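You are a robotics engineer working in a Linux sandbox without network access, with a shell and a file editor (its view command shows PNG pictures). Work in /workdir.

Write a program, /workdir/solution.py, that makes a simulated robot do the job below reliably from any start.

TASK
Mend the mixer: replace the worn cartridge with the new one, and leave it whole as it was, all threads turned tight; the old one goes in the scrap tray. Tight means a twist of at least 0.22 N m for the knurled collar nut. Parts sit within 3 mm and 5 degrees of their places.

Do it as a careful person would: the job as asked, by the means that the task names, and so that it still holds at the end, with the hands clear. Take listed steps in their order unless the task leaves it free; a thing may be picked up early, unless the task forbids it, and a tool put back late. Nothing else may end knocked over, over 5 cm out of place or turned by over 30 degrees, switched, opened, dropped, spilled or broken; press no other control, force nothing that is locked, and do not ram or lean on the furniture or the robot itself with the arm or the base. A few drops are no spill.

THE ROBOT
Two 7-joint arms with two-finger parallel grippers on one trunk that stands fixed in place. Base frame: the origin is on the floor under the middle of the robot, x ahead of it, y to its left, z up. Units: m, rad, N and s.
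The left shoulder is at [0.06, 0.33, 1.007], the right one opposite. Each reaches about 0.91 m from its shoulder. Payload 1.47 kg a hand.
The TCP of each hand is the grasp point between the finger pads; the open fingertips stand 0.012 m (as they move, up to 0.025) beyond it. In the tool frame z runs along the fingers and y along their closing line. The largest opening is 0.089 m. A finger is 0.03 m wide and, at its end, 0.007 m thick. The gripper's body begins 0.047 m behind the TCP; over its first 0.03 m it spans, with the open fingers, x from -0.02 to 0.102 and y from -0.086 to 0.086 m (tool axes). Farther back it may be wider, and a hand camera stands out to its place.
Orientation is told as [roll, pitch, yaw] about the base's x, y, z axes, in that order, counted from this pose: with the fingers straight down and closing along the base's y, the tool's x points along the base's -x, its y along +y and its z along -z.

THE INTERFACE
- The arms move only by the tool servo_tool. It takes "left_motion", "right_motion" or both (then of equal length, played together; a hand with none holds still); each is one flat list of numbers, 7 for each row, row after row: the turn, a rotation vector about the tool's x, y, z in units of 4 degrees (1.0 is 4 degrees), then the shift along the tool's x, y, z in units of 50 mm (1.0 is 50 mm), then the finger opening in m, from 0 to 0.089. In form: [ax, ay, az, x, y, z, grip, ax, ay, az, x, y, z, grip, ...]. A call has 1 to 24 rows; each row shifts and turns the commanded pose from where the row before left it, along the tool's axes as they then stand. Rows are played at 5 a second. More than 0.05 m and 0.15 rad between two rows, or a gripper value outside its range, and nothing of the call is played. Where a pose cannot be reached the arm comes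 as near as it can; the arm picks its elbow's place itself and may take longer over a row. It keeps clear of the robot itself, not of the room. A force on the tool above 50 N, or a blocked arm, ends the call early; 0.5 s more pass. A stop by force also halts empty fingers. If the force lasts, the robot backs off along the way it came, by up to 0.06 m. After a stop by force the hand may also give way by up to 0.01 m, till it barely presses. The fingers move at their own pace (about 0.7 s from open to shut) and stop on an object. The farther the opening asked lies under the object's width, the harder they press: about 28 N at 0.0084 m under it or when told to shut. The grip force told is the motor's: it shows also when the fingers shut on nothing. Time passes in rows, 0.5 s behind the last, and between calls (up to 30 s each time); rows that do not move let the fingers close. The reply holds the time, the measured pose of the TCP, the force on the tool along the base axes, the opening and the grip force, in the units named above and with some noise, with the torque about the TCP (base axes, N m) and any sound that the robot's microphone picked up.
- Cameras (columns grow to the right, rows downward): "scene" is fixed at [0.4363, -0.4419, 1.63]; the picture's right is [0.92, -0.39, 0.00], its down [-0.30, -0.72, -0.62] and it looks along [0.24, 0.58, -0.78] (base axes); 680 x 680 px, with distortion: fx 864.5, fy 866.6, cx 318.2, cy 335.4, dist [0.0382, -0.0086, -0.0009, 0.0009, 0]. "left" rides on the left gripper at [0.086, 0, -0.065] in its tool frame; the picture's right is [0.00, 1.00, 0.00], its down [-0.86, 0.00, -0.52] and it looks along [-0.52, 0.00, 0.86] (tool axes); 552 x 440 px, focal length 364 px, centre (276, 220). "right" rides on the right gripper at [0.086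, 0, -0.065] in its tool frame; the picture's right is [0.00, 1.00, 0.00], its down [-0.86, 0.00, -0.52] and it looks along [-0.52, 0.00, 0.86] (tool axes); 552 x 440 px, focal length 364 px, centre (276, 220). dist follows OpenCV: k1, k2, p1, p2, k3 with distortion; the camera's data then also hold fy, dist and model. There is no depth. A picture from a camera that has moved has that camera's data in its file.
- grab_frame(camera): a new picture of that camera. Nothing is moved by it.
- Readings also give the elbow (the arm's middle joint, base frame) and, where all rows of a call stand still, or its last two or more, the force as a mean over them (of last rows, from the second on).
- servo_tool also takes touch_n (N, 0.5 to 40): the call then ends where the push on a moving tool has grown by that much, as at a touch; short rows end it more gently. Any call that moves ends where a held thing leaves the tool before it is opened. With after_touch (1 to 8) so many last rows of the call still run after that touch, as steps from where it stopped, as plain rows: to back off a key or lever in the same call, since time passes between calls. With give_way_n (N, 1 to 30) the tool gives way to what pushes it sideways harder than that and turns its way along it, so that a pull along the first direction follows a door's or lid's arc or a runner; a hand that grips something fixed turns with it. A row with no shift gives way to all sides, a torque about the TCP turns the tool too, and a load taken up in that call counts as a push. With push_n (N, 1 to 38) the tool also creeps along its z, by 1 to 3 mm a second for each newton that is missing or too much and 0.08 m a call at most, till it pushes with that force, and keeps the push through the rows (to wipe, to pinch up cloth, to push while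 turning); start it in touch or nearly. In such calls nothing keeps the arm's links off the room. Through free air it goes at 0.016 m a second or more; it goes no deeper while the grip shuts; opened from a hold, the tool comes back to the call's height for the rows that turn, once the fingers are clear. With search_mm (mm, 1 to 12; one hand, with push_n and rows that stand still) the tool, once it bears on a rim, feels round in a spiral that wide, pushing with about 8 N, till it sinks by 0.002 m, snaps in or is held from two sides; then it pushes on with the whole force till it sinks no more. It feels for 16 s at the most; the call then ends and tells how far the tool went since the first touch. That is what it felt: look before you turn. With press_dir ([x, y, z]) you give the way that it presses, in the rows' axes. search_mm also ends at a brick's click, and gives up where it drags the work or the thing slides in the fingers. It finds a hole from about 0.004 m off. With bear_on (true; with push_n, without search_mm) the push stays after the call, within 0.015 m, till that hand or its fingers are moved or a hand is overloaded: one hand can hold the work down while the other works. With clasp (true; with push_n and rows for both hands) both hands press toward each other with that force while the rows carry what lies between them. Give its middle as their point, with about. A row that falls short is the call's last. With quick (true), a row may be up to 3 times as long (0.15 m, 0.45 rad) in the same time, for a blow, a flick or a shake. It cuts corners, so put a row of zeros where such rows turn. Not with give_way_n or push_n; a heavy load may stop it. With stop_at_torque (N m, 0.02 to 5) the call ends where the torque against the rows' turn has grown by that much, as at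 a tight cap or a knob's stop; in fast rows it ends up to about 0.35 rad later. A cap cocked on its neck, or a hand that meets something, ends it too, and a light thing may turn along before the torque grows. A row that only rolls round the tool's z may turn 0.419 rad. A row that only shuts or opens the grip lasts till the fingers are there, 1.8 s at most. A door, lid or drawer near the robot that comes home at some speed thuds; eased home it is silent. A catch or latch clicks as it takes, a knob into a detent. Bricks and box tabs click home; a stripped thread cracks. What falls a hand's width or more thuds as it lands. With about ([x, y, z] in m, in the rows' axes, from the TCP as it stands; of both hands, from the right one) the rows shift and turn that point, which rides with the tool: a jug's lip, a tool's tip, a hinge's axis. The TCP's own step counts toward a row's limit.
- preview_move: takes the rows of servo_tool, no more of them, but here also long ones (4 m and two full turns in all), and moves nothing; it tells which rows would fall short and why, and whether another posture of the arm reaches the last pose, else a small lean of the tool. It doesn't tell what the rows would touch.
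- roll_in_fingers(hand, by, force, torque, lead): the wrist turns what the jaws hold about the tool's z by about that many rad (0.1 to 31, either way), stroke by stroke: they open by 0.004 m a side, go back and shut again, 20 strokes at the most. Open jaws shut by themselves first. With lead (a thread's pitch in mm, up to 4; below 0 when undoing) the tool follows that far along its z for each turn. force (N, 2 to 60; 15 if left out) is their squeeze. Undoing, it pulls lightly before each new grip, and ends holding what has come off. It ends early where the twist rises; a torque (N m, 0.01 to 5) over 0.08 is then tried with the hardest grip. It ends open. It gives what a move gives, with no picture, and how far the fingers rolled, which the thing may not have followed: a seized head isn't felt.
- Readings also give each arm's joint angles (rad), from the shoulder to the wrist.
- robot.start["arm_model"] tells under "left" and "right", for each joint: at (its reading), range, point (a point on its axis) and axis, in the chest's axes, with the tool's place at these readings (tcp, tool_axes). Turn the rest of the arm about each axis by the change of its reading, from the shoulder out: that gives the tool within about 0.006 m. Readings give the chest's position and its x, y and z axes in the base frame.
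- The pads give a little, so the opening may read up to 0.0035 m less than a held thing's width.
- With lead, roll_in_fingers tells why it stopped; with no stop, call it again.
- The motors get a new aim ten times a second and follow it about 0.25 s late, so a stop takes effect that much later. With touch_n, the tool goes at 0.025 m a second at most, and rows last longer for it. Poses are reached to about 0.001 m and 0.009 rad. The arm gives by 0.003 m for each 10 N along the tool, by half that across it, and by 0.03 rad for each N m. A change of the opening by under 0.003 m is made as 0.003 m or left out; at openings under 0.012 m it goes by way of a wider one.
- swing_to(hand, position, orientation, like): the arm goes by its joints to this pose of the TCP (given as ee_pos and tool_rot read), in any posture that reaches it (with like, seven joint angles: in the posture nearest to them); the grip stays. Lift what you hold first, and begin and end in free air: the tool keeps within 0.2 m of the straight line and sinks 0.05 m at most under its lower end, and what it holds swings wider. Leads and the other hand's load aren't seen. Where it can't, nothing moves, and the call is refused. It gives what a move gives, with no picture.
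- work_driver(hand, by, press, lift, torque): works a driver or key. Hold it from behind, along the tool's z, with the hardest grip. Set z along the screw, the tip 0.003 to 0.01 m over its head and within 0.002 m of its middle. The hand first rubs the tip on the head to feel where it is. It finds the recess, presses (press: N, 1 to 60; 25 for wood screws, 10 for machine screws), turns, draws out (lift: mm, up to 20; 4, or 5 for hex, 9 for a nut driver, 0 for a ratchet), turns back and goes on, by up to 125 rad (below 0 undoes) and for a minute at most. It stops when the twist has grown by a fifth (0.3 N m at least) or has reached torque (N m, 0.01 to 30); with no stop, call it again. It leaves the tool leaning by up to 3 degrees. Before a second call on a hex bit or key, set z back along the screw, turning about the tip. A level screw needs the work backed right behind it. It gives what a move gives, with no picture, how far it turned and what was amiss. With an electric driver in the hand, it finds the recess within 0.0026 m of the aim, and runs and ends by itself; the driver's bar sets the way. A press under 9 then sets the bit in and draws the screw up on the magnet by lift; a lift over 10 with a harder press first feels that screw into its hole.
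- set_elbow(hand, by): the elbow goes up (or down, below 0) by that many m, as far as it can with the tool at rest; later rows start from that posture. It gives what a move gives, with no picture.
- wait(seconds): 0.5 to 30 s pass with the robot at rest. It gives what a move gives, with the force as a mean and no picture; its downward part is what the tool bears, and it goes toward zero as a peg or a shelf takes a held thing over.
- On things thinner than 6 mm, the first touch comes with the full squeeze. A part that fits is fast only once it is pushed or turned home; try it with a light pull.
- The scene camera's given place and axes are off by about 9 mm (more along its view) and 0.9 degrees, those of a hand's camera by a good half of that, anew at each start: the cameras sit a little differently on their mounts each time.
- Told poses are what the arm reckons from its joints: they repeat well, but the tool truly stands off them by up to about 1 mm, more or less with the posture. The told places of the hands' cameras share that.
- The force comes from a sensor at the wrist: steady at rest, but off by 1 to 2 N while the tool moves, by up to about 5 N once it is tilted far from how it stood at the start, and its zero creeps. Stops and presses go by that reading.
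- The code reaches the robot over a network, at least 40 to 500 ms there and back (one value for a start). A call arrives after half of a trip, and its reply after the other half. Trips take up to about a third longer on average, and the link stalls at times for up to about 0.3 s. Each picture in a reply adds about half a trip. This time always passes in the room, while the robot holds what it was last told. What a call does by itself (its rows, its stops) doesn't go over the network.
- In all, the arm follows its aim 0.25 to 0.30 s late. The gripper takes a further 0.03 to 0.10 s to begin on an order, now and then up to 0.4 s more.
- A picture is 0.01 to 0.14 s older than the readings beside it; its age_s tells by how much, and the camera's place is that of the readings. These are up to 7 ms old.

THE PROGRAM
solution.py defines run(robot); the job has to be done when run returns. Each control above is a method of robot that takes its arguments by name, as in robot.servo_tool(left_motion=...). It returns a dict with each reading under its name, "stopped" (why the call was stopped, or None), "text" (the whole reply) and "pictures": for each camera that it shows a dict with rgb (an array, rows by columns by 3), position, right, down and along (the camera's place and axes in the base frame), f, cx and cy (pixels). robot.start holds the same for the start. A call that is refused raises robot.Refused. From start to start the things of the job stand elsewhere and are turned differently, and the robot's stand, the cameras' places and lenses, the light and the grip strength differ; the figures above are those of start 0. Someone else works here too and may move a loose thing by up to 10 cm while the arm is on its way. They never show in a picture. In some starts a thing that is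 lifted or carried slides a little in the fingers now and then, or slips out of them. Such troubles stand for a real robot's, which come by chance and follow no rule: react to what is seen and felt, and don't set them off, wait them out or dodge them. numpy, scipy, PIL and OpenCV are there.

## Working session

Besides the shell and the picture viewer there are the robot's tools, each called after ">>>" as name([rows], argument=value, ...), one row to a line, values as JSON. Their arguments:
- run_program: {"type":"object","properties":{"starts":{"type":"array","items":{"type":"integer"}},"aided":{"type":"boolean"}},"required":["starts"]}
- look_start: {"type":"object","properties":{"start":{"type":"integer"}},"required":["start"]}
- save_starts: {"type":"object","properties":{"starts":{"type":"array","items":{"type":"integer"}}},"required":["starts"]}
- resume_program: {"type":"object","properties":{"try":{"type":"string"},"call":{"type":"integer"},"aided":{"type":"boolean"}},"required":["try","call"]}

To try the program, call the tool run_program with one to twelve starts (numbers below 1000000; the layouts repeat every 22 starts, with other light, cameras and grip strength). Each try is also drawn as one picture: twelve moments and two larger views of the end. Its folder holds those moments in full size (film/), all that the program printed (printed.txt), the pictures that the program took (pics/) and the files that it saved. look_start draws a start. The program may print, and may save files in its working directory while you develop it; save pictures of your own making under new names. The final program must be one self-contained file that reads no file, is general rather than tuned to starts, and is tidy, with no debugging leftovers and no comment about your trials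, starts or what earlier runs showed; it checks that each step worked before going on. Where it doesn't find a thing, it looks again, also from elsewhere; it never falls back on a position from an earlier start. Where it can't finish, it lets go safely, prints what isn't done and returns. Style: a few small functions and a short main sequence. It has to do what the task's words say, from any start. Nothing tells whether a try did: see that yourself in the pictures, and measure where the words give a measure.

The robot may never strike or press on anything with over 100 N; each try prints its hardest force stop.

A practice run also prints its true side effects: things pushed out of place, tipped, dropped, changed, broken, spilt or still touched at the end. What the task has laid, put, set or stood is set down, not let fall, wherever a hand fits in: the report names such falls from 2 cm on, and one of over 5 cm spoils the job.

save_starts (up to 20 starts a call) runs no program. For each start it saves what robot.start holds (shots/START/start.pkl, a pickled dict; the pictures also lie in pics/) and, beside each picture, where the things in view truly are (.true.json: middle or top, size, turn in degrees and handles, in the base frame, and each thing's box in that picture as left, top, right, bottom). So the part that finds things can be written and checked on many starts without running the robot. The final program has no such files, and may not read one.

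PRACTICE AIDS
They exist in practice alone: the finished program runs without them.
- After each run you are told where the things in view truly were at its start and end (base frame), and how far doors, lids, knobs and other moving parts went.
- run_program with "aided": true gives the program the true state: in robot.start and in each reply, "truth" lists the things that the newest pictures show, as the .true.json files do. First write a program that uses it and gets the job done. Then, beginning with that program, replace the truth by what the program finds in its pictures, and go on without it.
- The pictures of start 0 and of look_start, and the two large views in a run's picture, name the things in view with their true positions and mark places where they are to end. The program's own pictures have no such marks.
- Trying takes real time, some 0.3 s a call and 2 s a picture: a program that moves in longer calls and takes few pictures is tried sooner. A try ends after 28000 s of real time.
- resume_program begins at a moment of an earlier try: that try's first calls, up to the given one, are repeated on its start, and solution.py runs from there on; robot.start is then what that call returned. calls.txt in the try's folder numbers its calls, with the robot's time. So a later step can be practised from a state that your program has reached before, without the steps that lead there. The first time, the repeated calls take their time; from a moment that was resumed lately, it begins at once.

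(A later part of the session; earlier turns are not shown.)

```bash
cd /workdir && cat src/d_*.py src/e_*.py
```

```text
# ---------------------------------------------------------------- what is known of the bench

class Setback(Exception):
    """A step did not work out; it may be tried again."""


class OutOfReach(Setback):
    """An arm cannot see a thing or cannot get at it."""


def distinct(fits, least, apart=0.01):
    """Of poses with their supports, those with more than the least support, best first and without repeats.
    A repeat lies within 10 mm of a better pose, its axis turned by less than apart."""
    poses = []
    for T, support in sorted(fits, key=lambda entry: -entry[1]):
        if support > least and all((np.abs(T - other)[:3, 2:] > [apart, 0.01]).any() for other in poses):
            poses.append(T)
    return poses


class Bench:
    """The mixer's frame and the poses of the loose things that are at rest, as they were last seen."""

    def __init__(self, free_above):
        self.free_above, self.free_depth, self.tap, self.views = free_above, 0.145, None, []
        self.places, self.taken, self.untouched = {}, [], {LEVER, NUT, WORN}
        self.lost = {}  # for each part that has ever been lost, where to begin looking for it
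        self.dropped = set()  # the parts that have slipped and have not been looked for since

    def note(self, part, T):
        """A part was seen at T; so the table is free at least as far back as that."""
        self.places[part] = T
        self.free_depth = max(self.free_depth, apply(inverse(self.tap) @ T, part.corners)[:, 0].max() + 0.005)

    def loose(self, without=None):
        return [(part.shape, T) for part, T in self.places.items() if part is not without]

    def blockers(self, without=None):
        """The bodies that may hide something from a camera."""
        return [] if self.tap is None else [(MIXER, self.tap), *self.loose(without)]

    def clearance(self, hands, balls, without=None, more=()):
        """How far a set of balls stays from everything, for each of many hand poses."""
        points = balls[..., :3] @ hands[..., :3, :3].swapaxes(-1, -2) + hands[..., None, :3, 3]
        if self.tap is None:
            return (points[..., 2] - self.free_above - balls[..., 3]).min(-1)
        room = [(BOARD, self.tap), (TABLE, self.tap), (LEAFLET, self.tap @ pose(X * self.free_depth)), *more]
        return (distance(self.blockers(without) + room, points) - balls[..., 3]).min(-1)

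    def level(self, point):
        """The height of the surface under a point."""
        x, y, _ = apply(inverse(self.tap), point)
        floors = [(SLAB, self.tap), (BOARD[0], self.tap), (BOARD[1], self.tap)]
        floors += [(TRAY.shape[0], self.places[TRAY])] if TRAY in self.places else []
        tops = [T[2, 3] + solid.corners[:, 2].max() for solid, T in floors
                if solid.distance(np.r_[apply(inverse(T), point)[:2], solid.corners[:, 2].mean()]) < 0]
        return max(tops + [self.tap[2, 3]])

    def cruise_level(self, without=None):
        """A height above everything that may stand about, also if someone has moved it."""
        if self.tap is None:
            return self.free_above
        heights = [(NEW, 0.1), (LEVER, 0.07), (NUT, 0.06)]
        about = [height for part, height in heights if part is not without and not self.on_axis(part)]
        return self.tap[2, 3] + max(about, default=0.035)

    def seat(self, part, spin=0.0, above=0.0):
        return self.tap @ pose(UP * (part.seat + above)) @ yawed(spin)

    def on_axis(self, part):
        """Whether the part sits somewhere on the mixer's column."""
        if part not in self.places or part.seat is None:
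            return False
        x, y, z = apply(inverse(self.tap), self.places[part][:3, 3])
        return np.hypot(x, y) < 0.012 and z > 0.1

    def above_seat(self, part, T=None):
        return (self.places[part] if T is None else T)[2, 3] - self.tap[2, 3] - part.seat

    def lose(self, part, point):
        """Forget a part's pose, and note where to begin looking for it."""
        self.places.pop(part, None)
        self.lost[part] = np.r_[point[:2], self.level(point) + 0.02]

    def guesses(self, part, view):
        """Poses of a part that might explain a picture, likely kinds first, in batches."""
        if part in self.places:
            yield [self.places[part]]
        patches = blobs(view.coloured(part.colour)) if part.colour else []
        coloured = [(pixel, 60 if part is TRAY else 24) for pixel in patches]
        grid = itertools.product(np.linspace(70, view.size[0] - 70, 4), np.linspace(70, view.size[1] - 90, 3))
        on_slab = [view.project(apply(self.tap, [0, y, SLAB_TOP + 0.02])) for y in (-0.06, 0.06)]
        anywhere = [(pixel, 70) for pixel in (*grid, *on_slab)]
        for spots, rests in itertools.product([coloured] if part in (NEW, TRAY) else [coloured, anywhere], part.rests):
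            yield self.matches(part, rests, spots, view)
        if part.seat is not None:
            spin = bearing(self.places[part][:3, 0]) if part in self.places else 0
            yield [self.seat(part, angle, above) for above in (0.002, 0.008, 0.014, 0.024)
                   for angle in (circle(24) if part is LEVER else (spin, spin + np.pi / 4))]
        if part.seat is not None and part in self.lost:
            yield self.propped(part, coloured, view)

    def propped(self, part, coloured, view):
        """Poses in which a part that has fallen might lean against something, such as the mixer's slab."""
        body, pixels = BARE_HUB if part is LEVER else part, []
        round_slab = apply(self.tap, [[x, y, 0.035] for x in (-0.07, 0, 0.07) for y in (-0.1, 0, 0.1) if x or y])
        spots = coloured if part.colour else [(pixel, 70) for pixel in view.project(round_slab)]
        for T in self.matches(body, body.props, spots, view, 48):
            pixel = view.project(apply(T, body.middle))
            if all(np.linalg.norm(pixel - other) > 16 for other in pixels):
                pixels.append(pixel)
        guesses = self.matches(body, body.props, [(pixel, 16) for pixel in pixels[:8]], view, 24)
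        if part is not LEVER:
            return guesses
        hubs = distinct(self.ranked(body, guesses, [view]), SEEN, 0.1)
        return [T for hub in hubs[:3] for T in self.find_handle(hub, [view])]

    def matches(self, part, rests, spots, view, most=8):
        """The poses in which a part, resting in one of these ways round one of these spots, best matches a picture."""
        found = []
        for (pixel, width), rest in itertools.product(spots, rests):
            T = self.lay(part, rest, view, pixel)
            if T is not None:
                score, T = match(part.pieces, T, view, width)
                found.append((score * view.shine(part, T), rest, view.project(apply(T, part.middle))))
        found.sort(key=lambda entry: -entry[0])
        laid = [self.lay(part, rest, view, pixel) for _, rest, pixel in found[:most]]
        return [T for T in laid if T is not None]

    def lay(self, part, rest, view, pixel):
        """Lay a part down so that its middle shows at this pixel; None if that is off the table."""
        height = apply(rest, part.middle)[2]
        for level in self.tap[2, 3] + np.array([SLAB_TOP, HOLDER_TOP, BOARD_TOP + 0.004, BOARD_TOP, 0]):
            point = view.on_level(pixel, level + height)
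            if self.level(point) > level - 0.002:
                break
        T = pose([*point[:2], level]) @ rest
        x, y, _ = apply(inverse(self.tap), T[:3, 3])
        return T if -0.22 < x < 0.3 and abs(y) < 0.7 else None

    def refit(self, part, T, views, reach=8):
        """Fit a resting part's pose to the views. Gives the pose and its support."""
        T = fit(part.shape, T, views, ([0.08, 0.08, 0.2], [0.01, 0.01, 0.002 * len(views)]), reach, self.blockers(part))
        return T, self.support(part, T, views)

    def support(self, part, T, views):
        """How well the views bear out a pose; every piece of the part has to show in every view."""
        others = self.blockers(part) + [(HUB, T)] * (part is LEVER)
        shares = np.array([[agreement(piece, T, view, others) for piece in part.pieces] for view in views])
        shares = (shares * [[self.likeness(part, T, view)] for view in views]).clip(0.005)
        return min(np.exp(np.log(shares).mean()), 3 * shares.min())

    def find_handle(self, T, views):
        """Turn the lever about its hub to where the views show its handle."""
        turns = [T @ flip @ yawed(spin) for flip in (np.eye(4), upended(0.0355)) for spin in circle(120)]
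        turns = [T for T in turns if apply(T, LEVER.corners)[:, 2].min() > self.tap[2, 3] - 0.008]
        others = self.blockers(LEVER) + [(HUB, T)]
        turns.sort(key=lambda T: -sum(agreement(HANDLE, T, view, others) for view in views))
        return turns[:2]

    def ranked(self, part, guesses, views):
        """The guesses fitted to the views, each with its support, best first."""
        fits = [self.refit(part, T, views) for T in guesses]
        if part is LEVER and fits:
            hub = max((T for T, _ in fits), key=lambda T: sum(agreement(HUB, T, view) for view in views))
            fits += [self.refit(part, T, views) for T in self.find_handle(hub, views)]
        return sorted(fits, key=lambda entry: -entry[1])

    def likeness(self, part, T, view):
        """From 0 to 1, how well the colour and the shine inside the outline suit the part."""
        _, pixels, _ = view.outline(part.shape, T, self.blockers(part))
        if len(pixels) == 0:
            return 0.0
        columns, rows = (0.85 * pixels + 0.15 * pixels.mean(0)).astype(int).T
        inside = view.smooth[rows, columns].T
        if part.colour:
            return float((part.colour(*inside) > 0.75).mean() > 0.2)
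        return view.shine(part, T) * ((blue(*inside) > 0.75).mean() < 0.1 and (gold(*inside) > 1).mean() < 0.45)

    def candidates(self, part, view):
        """The poses that a single view supports, best first."""
        found = []
        for batch in self.guesses(part, view):
            found += self.ranked(part, batch, [view])
            if any(support > SURE for _, support in found):
                break
        return distinct(found, FAINT)[:4]

# ---------------------------------------------------------------- moving

UPPER_ARM, FOREARM, WRIST_OFFSET, HAND_LENGTH = 0.298, 0.351, 0.076, 0.247
Hold = namedtuple('Hold', 'part pose width')


def corner_angle(a, b, opposite):
    """The angle between the sides a and b of a triangle."""
    return np.arccos(np.clip((a ** 2 + b ** 2 - opposite ** 2) / (2 * a * b), -1, 1))


def posture(shoulder, hands):
    """How well inside its limits the arm is at these hand poses (below 0: outside), and the wrist's roll there."""
    z, flange = hands[..., :3, 2], hands[..., :3, 3] - HAND_LENGTH * hands[..., :3, 2]
    forearm = unit((flange - shoulder) * [1, 1, 0]) - 0.3 * UP
    for _ in range(4):
        offset = unit(forearm - z * (forearm * z).sum(-1, keepdims=True))
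        wrist = flange - WRIST_OFFSET * offset - shoulder
        span, level = np.linalg.norm(wrist, axis=-1), unit(wrist * [1, 1, 0])
        rise = np.arcsin(wrist[..., 2] / span)
        slope = (rise - corner_angle(span, FOREARM, UPPER_ARM) - 0.22)[..., None]
        forearm = level * np.cos(slope) + UP * np.sin(slope)
    bend = np.arccos(np.clip((forearm * z).sum(-1), -1, 1))
    swivel = np.arccos(np.clip((unit(np.cross(forearm, z)) * np.cross(UP, level)).sum(-1), -1, 1))
    roll = np.arctan2(-(offset * hands[..., :3, 1]).sum(-1), (offset * hands[..., :3, 0]).sum(-1))
    pitch = rise + corner_angle(span, UPPER_ARM, FOREARM)
    own_side = flange[..., 1] * np.sign(shoulder[1]) + abs(shoulder[1])
    margins = [(0.642 - span) * 10, (span - 0.24) * 10, 1.27 - pitch, bend - 0.3, 2.7 - bend, 2 - swivel, own_side * 10]
    return np.min(margins, axis=0), roll


def raised(hands, heights):
    """Poses shifted straight up."""
    hands = np.array(np.broadcast_to(hands, np.broadcast_shapes(np.shape(hands), np.shape(heights) + (4, 4))))
    hands[..., 2, 3] += heights
    return hands


def skyline(values, slope):
    """The lowest curve over a row of values that is level round each of them and then falls by slope a step."""
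    apart = np.abs(np.subtract.outer(*[np.arange(len(values))] * 2))
    return (values - slope * (apart - 1).clip(0)).max(1)


def glide(start, goal, extra_turns=0, step=0.04, count=None):
    """Hand poses on the straight way from start to goal, both included."""
    z0, z1 = start[:3, 2], goal[:3, 2]
    swing = unit(np.cross(z0, z1)) * np.arccos(np.clip(z0 @ z1, -1, 1))
    roll = bearing((turn(swing) @ start[:3, :3]).T @ goal[:3, 0]) + 2 * np.pi * extra_turns
    way = goal[:3, 3] - start[:3, 3]
    count = count or int(np.ceil(max(np.linalg.norm(way) / step, (np.linalg.norm(swing) + abs(roll)) / 0.13, 1)))
    return np.array([pose(start[:3, 3] + s * way, turn(s * swing) @ start[:3, :3] @ turn(UP * s * roll))
                     for s in np.linspace(0, 1, count + 1)])


class Arm:
    """One arm with its camera: readings, moves that keep clear of the bench, and what the hand holds."""

    def __init__(self, robot, side, bench):
        self.robot, self.side, self.bench = robot, side, bench
        self.sign = 1 if side == 'left' else -1
        self.shoulder = np.array(robot.start['chest position']) + robot.start['arm_model'][side]['point'][0]
        self.home = pose(self.shoulder + [0.52, 0.2 * self.sign, 0.07], hand_axes(0))
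        self.grip, self.hold, self.mount, self.heard, self.partner = WIDE_OPEN, None, np.zeros(6), '', None
        self.failed_grasps = []
        self.read(robot.start)

    def read(self, reply):
        def value(name):
            return np.array(reply[f'{self.side}_{name}'], float)
        self.T = pose(value('ee_pos'), Rotation.from_euler('xyz', value('tool_rot')).as_matrix() * [-1, 1, -1])
        self.gap = float(value('finger_gap'))
        self.heard += str(reply.get('heard', ''))
        self.force = value('mean force' if f'{self.side}_mean force' in reply else 'ft_force')
        self.torque, self.joints = value('ft_torque'), value('joint angles')
        self.roll = -self.sign * self.joints[6]

    def order(self, control, **arguments):
        """Call one of the robot's controls, and notice if a held thing has gone. True if the call was stopped."""
        try:
            reply = getattr(self.robot, control)(**arguments)
        except self.robot.Refused as refusal:
            raise Setback(f'the robot refused a move ({refusal})') from refusal
        self.read(reply)
        if self.hold and self.gap < self.hold.width - 0.005:
            self.give_up_hold()
        return bool(reply['stopped'])

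    def give_up_hold(self):
        """After a slip the fingers may have caught an end of the part: lower that, let go and rise clear."""
        (part, held, width), self.hold = self.hold, None
        self.bench.lose(part, apply(self.T @ held, part.middle))
        self.bench.dropped.add(part)
        self.rest()
        if self.gap > 0.003:
            self.lower()
        self.jaws(width + SPARE)
        higher = raised(self.T, np.arange(0.02, 0.25, 0.01))
        self.move(higher[np.argmax(self.room(higher) > 0.02)], step=0.01, touch_n=5)
        raise Setback(f'the {part.name} slipped out of the fingers')

    def play(self, steps, **options):
        """Play steps of (turn, shift) in the tool's axes. True if something stopped them."""
        rows = np.c_[np.array(steps, float) / np.repeat([np.radians(4), 0.05], 3), np.full(len(steps), self.grip)]
        calls = [{f'{self.side}_motion': rows[first:first + 24].ravel().tolist()} for first in range(0, len(rows), 24)]
        return any(self.order('servo_tool', **motion, **options) for motion in calls)

    def follow(self, hands, **options):
        steps = [inverse(a) @ b for a, b in zip(hands, hands[1:])]
        return self.play([np.r_[rotvec(step[:3, :3]), step[:3, 3]] for step in steps], **options)

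    def move(self, goal, step=0.03, **options):
        return self.follow(glide(self.T, goal, step=step), **options)

    def lower(self):
        """Go down till something bears the hand or its load."""
        self.move(raised(self.T, -0.3), step=0.005, touch_n=3)

    def settle(self, goal):
        """Take up what the hand still lacks of a nearby pose."""
        for _ in range(3):
            off = inverse(self.T) @ goal
            if np.linalg.norm(off[:3, 3]) < 0.0005 and np.linalg.norm(rotvec(off[:3, :3])) < 0.01:
                break
            self.move(goal)

    def spin(self, angle, step=0.4, advance=0.0, **options):
        """Roll about the tool's own z, advancing along it."""
        count = int(np.ceil(abs(angle) / step))
        return self.play([np.array([0, 0, angle, 0, 0, advance]) / count] * count, **options)

    def rest(self, rows=3, **options):
        return self.play(np.zeros((rows, 6)), **options)

    def jaws(self, opening):
        self.grip = float(min(opening, WIDE_OPEN))
        self.rest(1)

    def look(self):
        self.rest(1)
        picture = self.robot.grab_frame(camera=self.side)['pictures'][self.side]
        return View(picture, self.mount, [(fingers(self.gap), self.T)])

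    def balls(self, gap=None):
        """Balls that stand for the hand and what it holds."""
        balls = hand_balls(self.gap if gap is None else gap)
        if self.hold:
            corners = apply(self.hold.pose, self.hold.part.corners[::2])
            balls = np.r_[balls, np.c_[corners, np.zeros(len(corners))]]
        return balls

    def room(self, hands, gap=None):
        """How far the hand and its load stay from everything. A dropped part may have landed on top of the mixer."""
        more = [(COLUMN, self.bench.tap)] if self.bench.dropped else []
        return self.bench.clearance(hands, self.balls(gap), more=more)

    def ease(self, hands):
        """How well inside the arm's limits these hand poses lie; below 0 they are out of reach."""
        margin, roll = posture(self.shoulder, hands)
        return np.minimum(margin, (2.7 - np.abs(roll)).clip(0.01))

    def arch(self, start, goal, roll):
        """A way from start to goal that clears everything and keeps a load low, and the wrist's roll at its end."""
        rolls = np.unwrap(posture(self.shoulder, glide(start, goal))[1])
        end = roll + wrap(rolls[0] - roll) + rolls[-1] - rolls[0]
        turns = -round(end / (2 * np.pi))
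        line, balls = glide(start, goal, turns), self.balls()
        length = np.linalg.norm(goal[:3, 3] - start[:3, 3])
        line = glide(start, goal, turns, count=max(len(line), int(length / 0.02), 3))
        lifts = np.arange(-18 if self.hold else 0, 30)[:, None] * 0.01
        options = raised(line, lifts)
        clear = (self.room(options) > 0.018) & ((lifts >= 0) | (posture(self.shoulder, options)[0] > 0.02))
        lowest = (line[:, 2, :3] @ balls[:, :3].T - balls[:, 3]).min(1) + line[:, 2, 3]
        needed = np.maximum(lifts[np.logical_and.accumulate(clear[::-1])[::-1].argmax(0), 0],
                            self.bench.cruise_level(self.hold and self.hold.part) - lowest)
        needed[[0, -1]] = needed[[0, -1]].clip(0)
        line = raised(line, skyline(needed, 0.02))
        hands = np.concatenate([glide(start, line[0], step=0.02), line[1:-1], glide(line[-1], goal, step=0.02)])
        return hands, end + 2 * np.pi * turns

    def route(self, goal):
        """Hand poses from here to goal that are in reach and clear, or None."""
        here = self.T
        between = pose(self.shoulder + [0.54, -0.08 * self.sign, 0.03], hand_axes(0))
        room = min(self.room(np.array([here, goal])).min() - 0.002, 0.012)
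        reach = min(posture(self.shoulder, here)[0], 0) - 0.05
        for stops in ([], [here @ pose(-0.08 * UP)],
                      [pose(here[:3, 3], goal[:3, :3])], [pose(goal[:3, 3], here[:3, :3])],
                      [between], [here @ pose(-0.1 * UP), between, goal @ pose(-0.08 * UP)]):
            hands, roll = [here], self.roll
            for stop in stops + [goal]:
                leg, roll = self.arch(hands[-1], stop, roll)
                hands += list(leg[1:])
            if posture(self.shoulder, np.array(hands))[0].min() > reach and self.room(np.array(hands)).min() > room:
                return hands
        return None

    def travel(self, goal):
        """Go to a pose by a clear way, and make sure that the hand has arrived."""
        hands = self.route(goal)
        if hands is None:
            raise Setback('there is no clear way for the arm')
        kept, step = hands[:1], 0.025 if self.hold else 0.042
        for hand, following in zip(hands[1:], hands[2:] + [None]):
            skip = None if following is None else inverse(kept[-1]) @ following
            if skip is None or np.linalg.norm(skip[:3, 3]) > step or np.linalg.norm(rotvec(skip[:3, :3])) > 0.14:
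                kept += list(glide(kept[-1], hand, step=step)[1:])
        stopped = self.follow(kept)
        off = inverse(self.T) @ goal
        if stopped or np.linalg.norm(off[:3, 3]) > 0.015 or np.linalg.norm(rotvec(off[:3, :3])) > 0.1:
            self.unfold()
            raise Setback('the arm did not arrive')
        if abs(self.joints[2]) > 0.7:
            self.order('set_elbow', hand=self.side, by=0.2)

    def unfold(self):
        """Rise clear of the bench and swing to the waiting pose, with the elbow upright."""
        self.move(raised(self.T, max(self.home[2, 3] - self.T[2, 3], 0)))
        self.order('swing_to', hand=self.side, position=self.home[:3, 3].tolist(), orientation=[0, 0, np.pi],
                   like=[-0.35, 0.3, 0, 1.3, 0, 1.55, -0.35])

    def withdraw(self):
        if self.route(self.home) is None:
            self.unfold()
        else:
            self.travel(self.home)

    def viewpoints(self, target, far, unlike):
        """Free hand poses, best first, from which the camera looks at a point."""
        options = list(itertools.product(circle(18), (-0.5, -0.2, 0.1, 0.35, 0.6, 0.85), (1, 1.3, 1.7)))
        hands = np.array([facing(target, heading, lean, far * more) for heading, lean, more in options])
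        eyes = hands[:, :3, 3] + hands[:, :3, :3] @ CAMERA_AT
        _, leans, mores = np.array(options).T
        cost = 0.15 * np.abs(posture(self.shoulder, hands)[1] - self.roll) + np.abs(leans - 0.15) + 2 * np.log(mores)
        if unlike is not None:
            cost += 6 * (0.6 - np.linalg.norm(unit(eyes - target) - unit(unlike.eye - target), axis=1)).clip(0)
        sight = target + np.linspace(0.15, 1, 30)[:, None, None] * (eyes - target)
        if self.bench.tap is not None and np.linalg.norm(target[:2] - self.bench.tap[:2, 3]) > 0.03:
            cost += 1.5 * (distance([(MIXER, self.bench.tap)], sight).min(0) < 0.02)
        usable = (self.ease(hands) > 0.02) & (self.room(hands, WIDE_OPEN) > 0.035)
        return [hands[i] for i in np.argsort(cost) if usable[i]]

    def look_at(self, target, far, unlike=None):
        """Take a picture of a point from about far away; with unlike, from another side than that view."""
        for hand in self.viewpoints(target, far, unlike)[:8]:
            if self.route(hand) is not None:
                self.travel(hand)
                if self.hold is None and self.grip < WIDE_OPEN:
                    self.jaws(WIDE_OPEN)
                return self.look()
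        raise Setback('there is no place to look from')
```

```bash
cd /workdir && cat src/a_*.py src/b_*.py
```

```text
"""Mend the mixer: lever and collar nut off, worn cartridge into the scrap tray, new one in, nut tight, lever on.

Things are found by fitting their outlines to the hand cameras' pictures; heights and fits are felt by touch.
The left arm works on the mixer and the right arm takes the worn cartridge to the tray. A step that does not work
out raises Setback and is tried again from a fresh look. Poses are 4 x 4 matrices in the base frame; units are SI.
"""
import contextlib
import functools
import itertools
from collections import namedtuple

import cv2
import numpy as np
from scipy.optimize import least_squares
from scipy.spatial import ConvexHull
from scipy.spatial.transform import Rotation


# ---------------------------------------------------------------- geometry

X, Y, UP = np.eye(3)
BOTH_RIMS, LOW_RIM, TOP_RIM, NO_RIM = (True, True), (True, False), (False, True), (False, False)


def unit(v):
    return v / np.maximum(np.linalg.norm(v, axis=-1, keepdims=True), 1e-12)


def wrap(angle):
    return (angle + np.pi) % (2 * np.pi) - np.pi


def turn(rotvec):
    return Rotation.from_rotvec(rotvec).as_matrix()


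def rotvec(R):
    return Rotation.from_matrix(R).as_rotvec()


def pose(place=(0, 0, 0), R=np.eye(3)):
    T = np.eye(4)
    T[:3, :3], T[:3, 3] = R, place
    return T


def yawed(angle):
    return pose(R=turn(UP * angle))


def apply(T, points):
    return np.asarray(points) @ T[:3, :3].T + T[:3, 3]


def inverse(T):
    return pose(-T[:3, 3] @ T[:3, :3], T[:3, :3].T)


def bearing(v):
    return np.arctan2(v[..., 1], v[..., 0])


def tilt(T):
    return np.arccos(np.clip(T[2, 2], -1, 1))


def lies_on_side(T):
    return abs(T[2, 2]) < 0.6


def circle(count):
    return np.arange(count) * 2 * np.pi / count


@functools.lru_cache
def spokes(count):
    """Level unit vectors, evenly spread round the z axis."""
    return np.c_[np.cos(circle(count)), np.sin(circle(count)), np.zeros(count)]


def along(a, b, step):
    """Points on the line from a to b, each followed by the line's direction."""
    n = int(np.clip(np.linalg.norm(b - a) / step, 1, 24))
    return np.c_[a + np.outer((np.arange(n) + 0.5) / n, b - a), np.tile(unit(b - a), (n, 1))]


class Solid:
    """A convex body between two polygons. It serves to find edges, to hide them and as an obstacle."""

    def __init__(self, low, high, rims=BOTH_RIMS, is_round=False, frame=np.eye(4)):
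        self.low, self.high, self.is_round, self.frame, self.is_chrome = low, high, is_round, frame, False
        self.corners = apply(frame, np.r_[low, high])
        self.planes = np.unique(ConvexHull(self.corners).equations.round(6), axis=0)
        lines = [(a, b) for rim, shows in zip((low, high), rims) if shows for a, b in zip(rim, np.roll(rim, 1, 0))]
        if not is_round:
            lines = [(a, b) for a, b in lines if np.linalg.norm(a - b) > 0.005]
            lines += zip(low, high) if all(rims) else []
        self.creases = np.concatenate([along(a, b, 0.003) for a, b in lines] + [np.zeros((0, 6))])

    def edges(self, eye, R):
        """Points and directions of the creases and of the contour as seen from eye, the body being turned by R."""
        creases, angles = self.creases, []
        eye, R = apply(inverse(self.frame), eye), R @ self.frame[:3, :3]
        (r0, _, z0), (r1, _, z1) = self.low[0], self.high[0]
        if self.is_chrome and lies_on_side(R):
            gleams = self.gleams(eye, R)
            creases = creases[gleams[np.degrees(bearing(creases)).astype(int)]]
            angles = np.radians(np.flatnonzero(gleams != np.roll(gleams, 1)))
        elif self.is_round and z1 - z0 > 0.002:
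            cosine = (r0 + (r1 - r0) * (eye[2] - z0) / (z1 - z0)) / max(np.hypot(*eye[:2]), 1e-9)
            angles = bearing(eye) + np.array([-1, 1]) * np.arccos(cosine) if abs(cosine) < 1 else []
        outs = [np.array([np.cos(angle), np.sin(angle), 0]) for angle in angles]
        edges = np.concatenate([creases] + [along(r0 * out + z0 * UP, r1 * out + z1 * UP, 0.0025) for out in outs])
        return np.c_[apply(self.frame, edges[:, :3]), edges[:, 3:] @ self.frame[:3, :3].T]

    def gleams(self, eye, R):
        """For each degree round a chrome barrel, whether it mirrors the room; the rest mirrors the table."""
        (r0, _, z0), (r1, _, z1), outs = self.low[0], self.high[0], spokes(360)
        normals, rays = unit(outs * (z1 - z0) + UP * (r0 - r1)), unit(outs * r0 + UP * (z0 + z1) / 2 - eye)
        facing = (rays * normals).sum(1, keepdims=True)
        ahead, _, up = R @ (rays - 2 * facing * normals).T
        table_edge = -0.06 + 0.2 * ahead.clip(None, 0)
        return (facing[:, 0] < 0) & (up > table_edge)

    def hides(self, points, eye):
        """Whether the body stands between each point and the eye."""
        normals, offsets = self.planes[:, :3], self.planes[:, 3] + 0.0002
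        rate = (eye - points) @ normals.T
        meets = -(points @ normals.T + offsets) / np.where(np.abs(rate) < 1e-12, 1e-12, rate)
        return np.where(rate < 0, meets, 0).max(1).clip(0) < np.where(rate >= 0, meets, 1).min(1)

    def distance(self, points):
        if self.is_round:
            p = apply(inverse(self.frame), points)
            (r0, _, z0), (r1, _, z1) = self.low[0], self.high[0]
            beside, beyond = np.hypot(p[..., 0], p[..., 1]) - max(r0, r1), np.maximum(z0 - p[..., 2], p[..., 2] - z1)
            gaps = np.stack([beside, beyond], -1)
            return np.linalg.norm(gaps.clip(0), axis=-1) + gaps.max(-1).clip(None, 0)
        return (points @ self.planes[:, :3].T + self.planes[:, 3]).max(-1)


def barrel(radius, z0, z1, top_radius=None, rims=BOTH_RIMS, frame=np.eye(4)):
    return Solid(radius * spokes(28) + z0 * UP, (top_radius or radius) * spokes(28) + z1 * UP, rims, True, frame)


def ring(radius, z):
    """A circular edge on a face or round a barrel."""
    return barrel(radius, z - 0.0001, z + 0.0001, rims=TOP_RIM)


def block(x0, x1, y0, y1, z0, z1, rims=BOTH_RIMS, frame=np.eye(4)):
    base = np.array([[x0, y0, 0], [x1, y0, 0], [x1, y1, 0], [x0, y1, 0]])
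    return Solid(base + z0 * UP, base + z1 * UP, rims, frame=frame)


def rod(a, b, radius):
    way = unit(np.subtract(b, a))
    side = unit(np.cross(way, [0.3, 0.4, 0.5]))
    frame = pose(a, np.c_[side, np.cross(way, side), way])
    return barrel(radius, 0, np.linalg.norm(np.subtract(b, a)), rims=NO_RIM, frame=frame)


def chrome(*barrels):
    for solid in barrels:
        solid.is_chrome = True
    return list(barrels)


def distance(bodies, points):
    """Distance from each point to the nearest of the bodies, which are (shape, pose) pairs."""
    least = np.full(points.shape[:-1], np.inf)
    for shape, T in bodies:
        local = apply(inverse(T), points)
        corners = np.concatenate([solid.corners for solid in shape])
        near = np.all((local > corners.min(0) - 0.12) & (local < corners.max(0) + 0.12), axis=-1)
        if near.any():
            least[near] = np.min([least[near]] + [solid.distance(local[near]) for solid in shape], axis=0)
    return least


# ---------------------------------------------------------------- the hand

WIDE_OPEN = 0.089
SPARE = 0.014  # how much wider than a thing the fingers open to get round it
TIPS = 48  # how many of the hand's balls stand for the fingers
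CAMERA_AT, CAMERA_ALONG = np.array([0.086, 0, -0.065]), np.array([-0.517, 0, 0.856])


def hand_axes(heading, lean=0.0):
    """Fingers down and the camera toward heading; lean swings the fingers to the camera's side."""
    return turn(UP * heading) @ turn(-Y * lean) @ np.diag([1.0, -1.0, -1.0])


def facing(target, heading, lean, far):
    """The hand pose with such axes whose camera looks at a point from this far."""
    return pose(target, hand_axes(heading, lean)) @ pose(-CAMERA_AT - CAMERA_ALONG * far)


def tip_reach(gap):
    """How far the fingertips stand beyond the TCP at this opening."""
    return np.interp(gap, [0.024, 0.035, 0.05, 0.07, 0.089], [0.025, 0.0244, 0.0229, 0.0186, 0.012])


def fingers(gap):
    """The two fingers in the tool frame, as far as they hide things from the camera."""
    def section(z, thick, side):
        corners = [(-0.016, 0), (0.016, 0), (0.016, thick), (-0.016, thick)]
        return np.array([[x, side * (gap / 2 + y), z] for x, y in corners])
    tip = tip_reach(gap)
    return [Solid(section(tip - 0.06, 0.028, side), section(tip, 0.008, side)) for side in (-1, 1)]


@functools.lru_cache
def hand_balls(gap):
    """Balls (x, y, z, radius) in the tool frame for the fingers (the first TIPS), the gripper and the wrist."""
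    balls = [(x, side * (gap / 2 + y), tip_reach(gap) - back, 0) for x in (-0.015, 0, 0.015) for side in (-1, 1)
             for back, thick in [(0, 0.007), (0.012, 0.008), (0.025, 0.015), (0.042, 0.028)] for y in (0, thick)]
    balls += [(0, y, -0.062, 0.02) for y in np.linspace(-1, 1, 5) * (gap / 2 + 0.024)]
    balls += [(x, y, -0.067, 0.02) for x in (0.04, 0.082) for y in (-0.035, 0, 0.035)]
    balls += [(0.07, 0, -0.11, 0.035), (0, -0.02, -0.115, 0.045), (0, 0.02, -0.115, 0.045),
              (0, 0, -0.17, 0.052), (0, 0, -0.23, 0.06), (0, 0, -0.29, 0.06)]
    return np.array(balls)


# ---------------------------------------------------------------- the things of the job

Grasp = namedtuple('Grasp', 'pose width cost')


def grasps(lowest, width, spins, most_lean=np.pi / 2, cost=0.0, frame=np.eye(4)):
    """Hand poses that close across a part's z axis, the fingers' lowest corner at the height lowest."""
    found = []
    leans = [lean for lean in np.linspace(-np.pi / 2, np.pi / 2, 17) if abs(lean) <= most_lean + 1e-6]
    for spin, lean in itertools.product(spins, leans):
        R, side = hand_axes(spin, lean), 1 if lean >= 0 else -1
        behind_axis = np.interp(abs(lean), [0, 0.3, 0.8, np.pi / 2], [0.015, 0.008, 0, -0.01])
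        corner = lowest * UP - side * behind_axis * turn(UP * spin)[:, 0]
        tcp = corner + side * 0.015 * R[:, 0] - tip_reach(width) * R[:, 2]
        found.append(Grasp(frame @ pose(tcp, R), width, cost))
    return found


def corner_grasps(height, width, frame=np.eye(4)):
    """Slanting hand poses in which only a corner of the pads reaches past a part's z axis, at this height."""
    found = []
    for spin, lean, side in itertools.product(circle(36), np.radians([35, 45, 55, 65]), (-1, 1)):
        R = hand_axes(spin, side * lean)
        corner = height * UP + side * 0.008 * turn(UP * spin)[:, 0]
        found.append(Grasp(frame @ pose(corner - side * 0.015 * R[:, 0] - tip_reach(width) * R[:, 2], R), width, 0.5))
    return found


def end_grasps(length):
    """Hand poses that close on the two ends of a part that lies on its side."""
    hand = pose([0.006 - tip_reach(length), 0, length / 2], np.c_[Y, UP, X])
    return [Grasp(yawed(spin) @ hand, length, 0.8) for spin in circle(24)]


def upended(height):
    """The frame of a part of this height that stands on its head."""
    return pose(UP * height, turn(X * np.pi))


class Part:
    """A loose thing: its shape, its colour, and the ways it can rest, be propped up and be held. Its origin lies on
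    its axis at its lower end. On the mixer, that end has its seat and is clear of the rest at these heights over
    the table; it can be let go at let_go_at over its seat, and is in below in_at."""

    def __init__(self, name, shape, colour, rests, holds=(), seat=None, clear_at=None, let_go_at=0.0, in_at=0.0,
                 spins=circle(24), pieces=None):
        self.name, self.shape, self.colour, self.spins, self.pieces = name, shape, colour, spins, pieces or [shape]
        self.seat, self.clear_at, self.let_go_at, self.in_at = seat, clear_at, let_go_at, in_at
        self.corners = np.concatenate([solid.corners for solid in shape])
        self.middle = (self.corners.min(0) + self.corners.max(0)) / 2
        self.rests = [[self.resting(turn(UP * yaw) @ R) for yaw in yaws] for R, yaws in rests]
        self.props = [self.resting(turn(UP * yaw) @ turn(Y * lean)) for lean in np.radians(range(20, 170, 14))
                      for yaw in circle(int(25 * np.sin(lean)))]
        self.grasps = [g for g in holds if self.room_for(g) > 0.001]

    def resting(self, R):
        """The pose in which the part, so turned, lies on the plane z = 0 with its middle over the origin."""
        return pose([*-(R @ self.middle)[:2], -(self.corners @ R[2]).min()], R)

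    def room_for(self, grasp):
        """How far the slightly opened hand stays from the part in this grasp."""
        gap = grasp.width + 0.008
        across = np.outer([-1, 1], gap / 2 + np.array([0, 0.004, 0.012])).ravel()
        depths = tip_reach(grasp.width) - np.linspace(0, 0.05, 11)
        pads = itertools.product(np.linspace(-0.015, 0.015, 7), across, depths, [0])
        balls = np.r_[hand_balls(gap), list(pads)]
        return (distance([(self.shape, inverse(grasp.pose))], balls[:, :3]) - balls[:, 3]).min()


def blue(r, g, b):
    """How strongly pixels have this colour; from 1 on they clearly have it. Likewise gold and red."""
    return (b - r) / (r + b + 0.04) / 0.3


def gold(r, g, b):
    return (r - b) / (r + b + 0.04) / 0.5 * (g > 0.5 * r)


def red(r, g, b):
    return (r - b) / (r + b + 0.04) / 0.35 * (g < 0.45 * r)


# The mixer's frame lies on the table under its axis; the lever points along -x and the spout along -y.
BOARD_TOP, HOLDER_TOP, SLAB_TOP, RIM, STEM_TOP, PITCH = 0.012, 0.022, 0.0485, 0.146, 0.186, 0.0015
NUT_TOP, LEVER_TOP = 0.158, 0.194
NUT_WIDTH, BODY_WIDTH, NECK_WIDTH, STEM_WIDTH = 0.0506, 0.035, 0.025, 0.009
SLAB = block(-0.05, 0.05, -0.1, 0.1, BOARD_TOP, SLAB_TOP, TOP_RIM)
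MIXER = [SLAB, barrel(0.024, SLAB_TOP, 0.132, rims=NO_RIM), barrel(0.021, 0.132, RIM, rims=TOP_RIM),
         rod((0, 0, 0.08), (0, -0.15, 0.124), 0.01), rod((0, -0.15, 0.124), (0, -0.178, 0.116), 0.01),
         rod((0, -0.173, 0.12), (0, -0.17, 0.088), 0.011)]
BOARD = [block(-0.065, 0.135, -0.29, 0.29, 0, BOARD_TOP, TOP_RIM),
         block(-0.035, 0.105, 0.216, 0.27, BOARD_TOP, HOLDER_TOP, TOP_RIM),
         block(-0.063, 0.063, -0.08, 0.08, BOARD_TOP, 0.026, NO_RIM),
         block(-0.02, 0.02, -0.113, 0.113, BOARD_TOP, 0.026, NO_RIM)]
COLUMN = [barrel(0.03, 0.13, 0.225), barrel(0.095, 0.185, 0.225)]
TABLE = [block(-0.19, 0.6, -0.8, 0.8, -0.05, 0)]
LEAFLET = [block(0, 0.2, -0.8, 0.8, 0, 0.28, frame=pose(R=turn(0.25 * Y)))]

HUB = chrome(barrel(0.024, 0, 0.032, rims=LOW_RIM), barrel(0.024, 0.032, 0.0355, 0.0212, TOP_RIM)) + [ring(0.0145, 0)]
ROOT = pose((-0.022, 0, 0.0292), turn(0.15 * Y))
HANDLE = chrome(*(rod(apply(ROOT, [-0.003, y, 0]), apply(ROOT, [-0.073, y, 0]), 0.004) for y in (-0.0042, 0.0042)))
HANDLE += [block(-0.073, 0, -0.0042, 0.0042, -0.004, 0.004, NO_RIM, ROOT)]
LEVER_CORE = np.r_[apply(ROOT, np.outer(np.linspace(-0.07, -0.005, 12), X)),
                   list(itertools.product((-0.013, 0, 0.013), (-0.013, 0, 0.013), (0.007, 0.018, 0.029)))]
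CARTRIDGE = [barrel(0.0174, 0.004, 0.04), barrel(0.0123, 0.04, 0.0537),
             block(-0.0043, 0.0043, -0.0043, 0.0043, 0.0537, 0.074), ring(0.0175, 0.0083), ring(0.0175, 0.011),
             *(barrel(0.002, 0, 0.004, rims=NO_RIM, frame=pose((0, y, 0))) for y in (-0.009, 0.009))]
CARTRIDGE_RESTS = [(np.eye(3), circle(16)[:4]), (turn(Y * np.pi / 2), circle(32)), (turn(Y * 0.27), circle(12))]

LEVER = Part('lever', HUB + HANDLE, None,
             [(np.eye(3), circle(48)), (turn(X * np.pi) @ turn(Y * -0.07), circle(48))]
             + [(turn(X * side * np.pi / 2) @ turn(UP * side * 0.18), circle(48)) for side in (-1, 1)],
             [grasp._replace(cost=0.3 * abs(grasp.pose[0, 1])) for grasp in grasps(0.003, 0.048, circle(36), 1.2)]
             + grasps(0.01, 0.048, circle(36), 0.4, cost=0.6)
             + grasps(0.008, 0.048, circle(36), 1.2, frame=upended(0.0355))
             + corner_grasps(0.011, 0.048) + corner_grasps(0.027, 0.048, upended(0.0355)) + end_grasps(0.0355)
             + grasps(-0.009, 0.0164, circle(2), 0.8, cost=3.0, frame=ROOT @ pose(-0.022 * X)),
             seat=0.159, clear_at=STEM_TOP + 0.008, let_go_at=0.001, in_at=0.007, spins=[0.0], pieces=[HUB, HANDLE])
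BARE_HUB = Part('hub', HUB, None, [])
NUT = Part('collar nut', [barrel(0.0253, 0, 0.0195, rims=LOW_RIM), barrel(0.0253, 0.0195, 0.024, 0.0215, TOP_RIM),
                          ring(0.0133, 0.024), ring(0.0215, 0)],
           gold, [(np.eye(3), [0]), (turn(X * np.pi), [0]), (turn(Y * np.pi / 2), circle(24))],
           grasps(0.003, NUT_WIDTH, circle(36)) + grasps(0.004, NUT_WIDTH, circle(36), 1.2, frame=upended(0.024))
           + end_grasps(0.024),
           seat=0.132, clear_at=STEM_TOP + 0.008, let_go_at=0.007, in_at=0.016)
NEW = Part('new cartridge', CARTRIDGE, blue, CARTRIDGE_RESTS, grasps(0.025, BODY_WIDTH, circle(36)) + end_grasps(0.074),
           seat=0.112, clear_at=RIM + 0.008, let_go_at=0.012, in_at=0.022)
WORN = Part('worn cartridge', CARTRIDGE + [barrel(0.0155, 0.04, 0.043)], None, CARTRIDGE_RESTS,
            grasps(0.056, STEM_WIDTH, circle(4), 1.0, cost=0.3) + grasps(0.016, BODY_WIDTH, circle(36))
            + end_grasps(0.074),
            seat=0.112, clear_at=RIM + 0.008)
TRAY = Part('scrap tray', [block(-0.049, 0.049, -0.049, 0.049, 0, 0.004, LOW_RIM)]
            + [block(0.051, 0.054, -0.046, 0.046, 0.004, 0.028, TOP_RIM, yawed(angle)) for angle in circle(4)],
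            red, [(np.eye(3), circle(48)[:12])])
```

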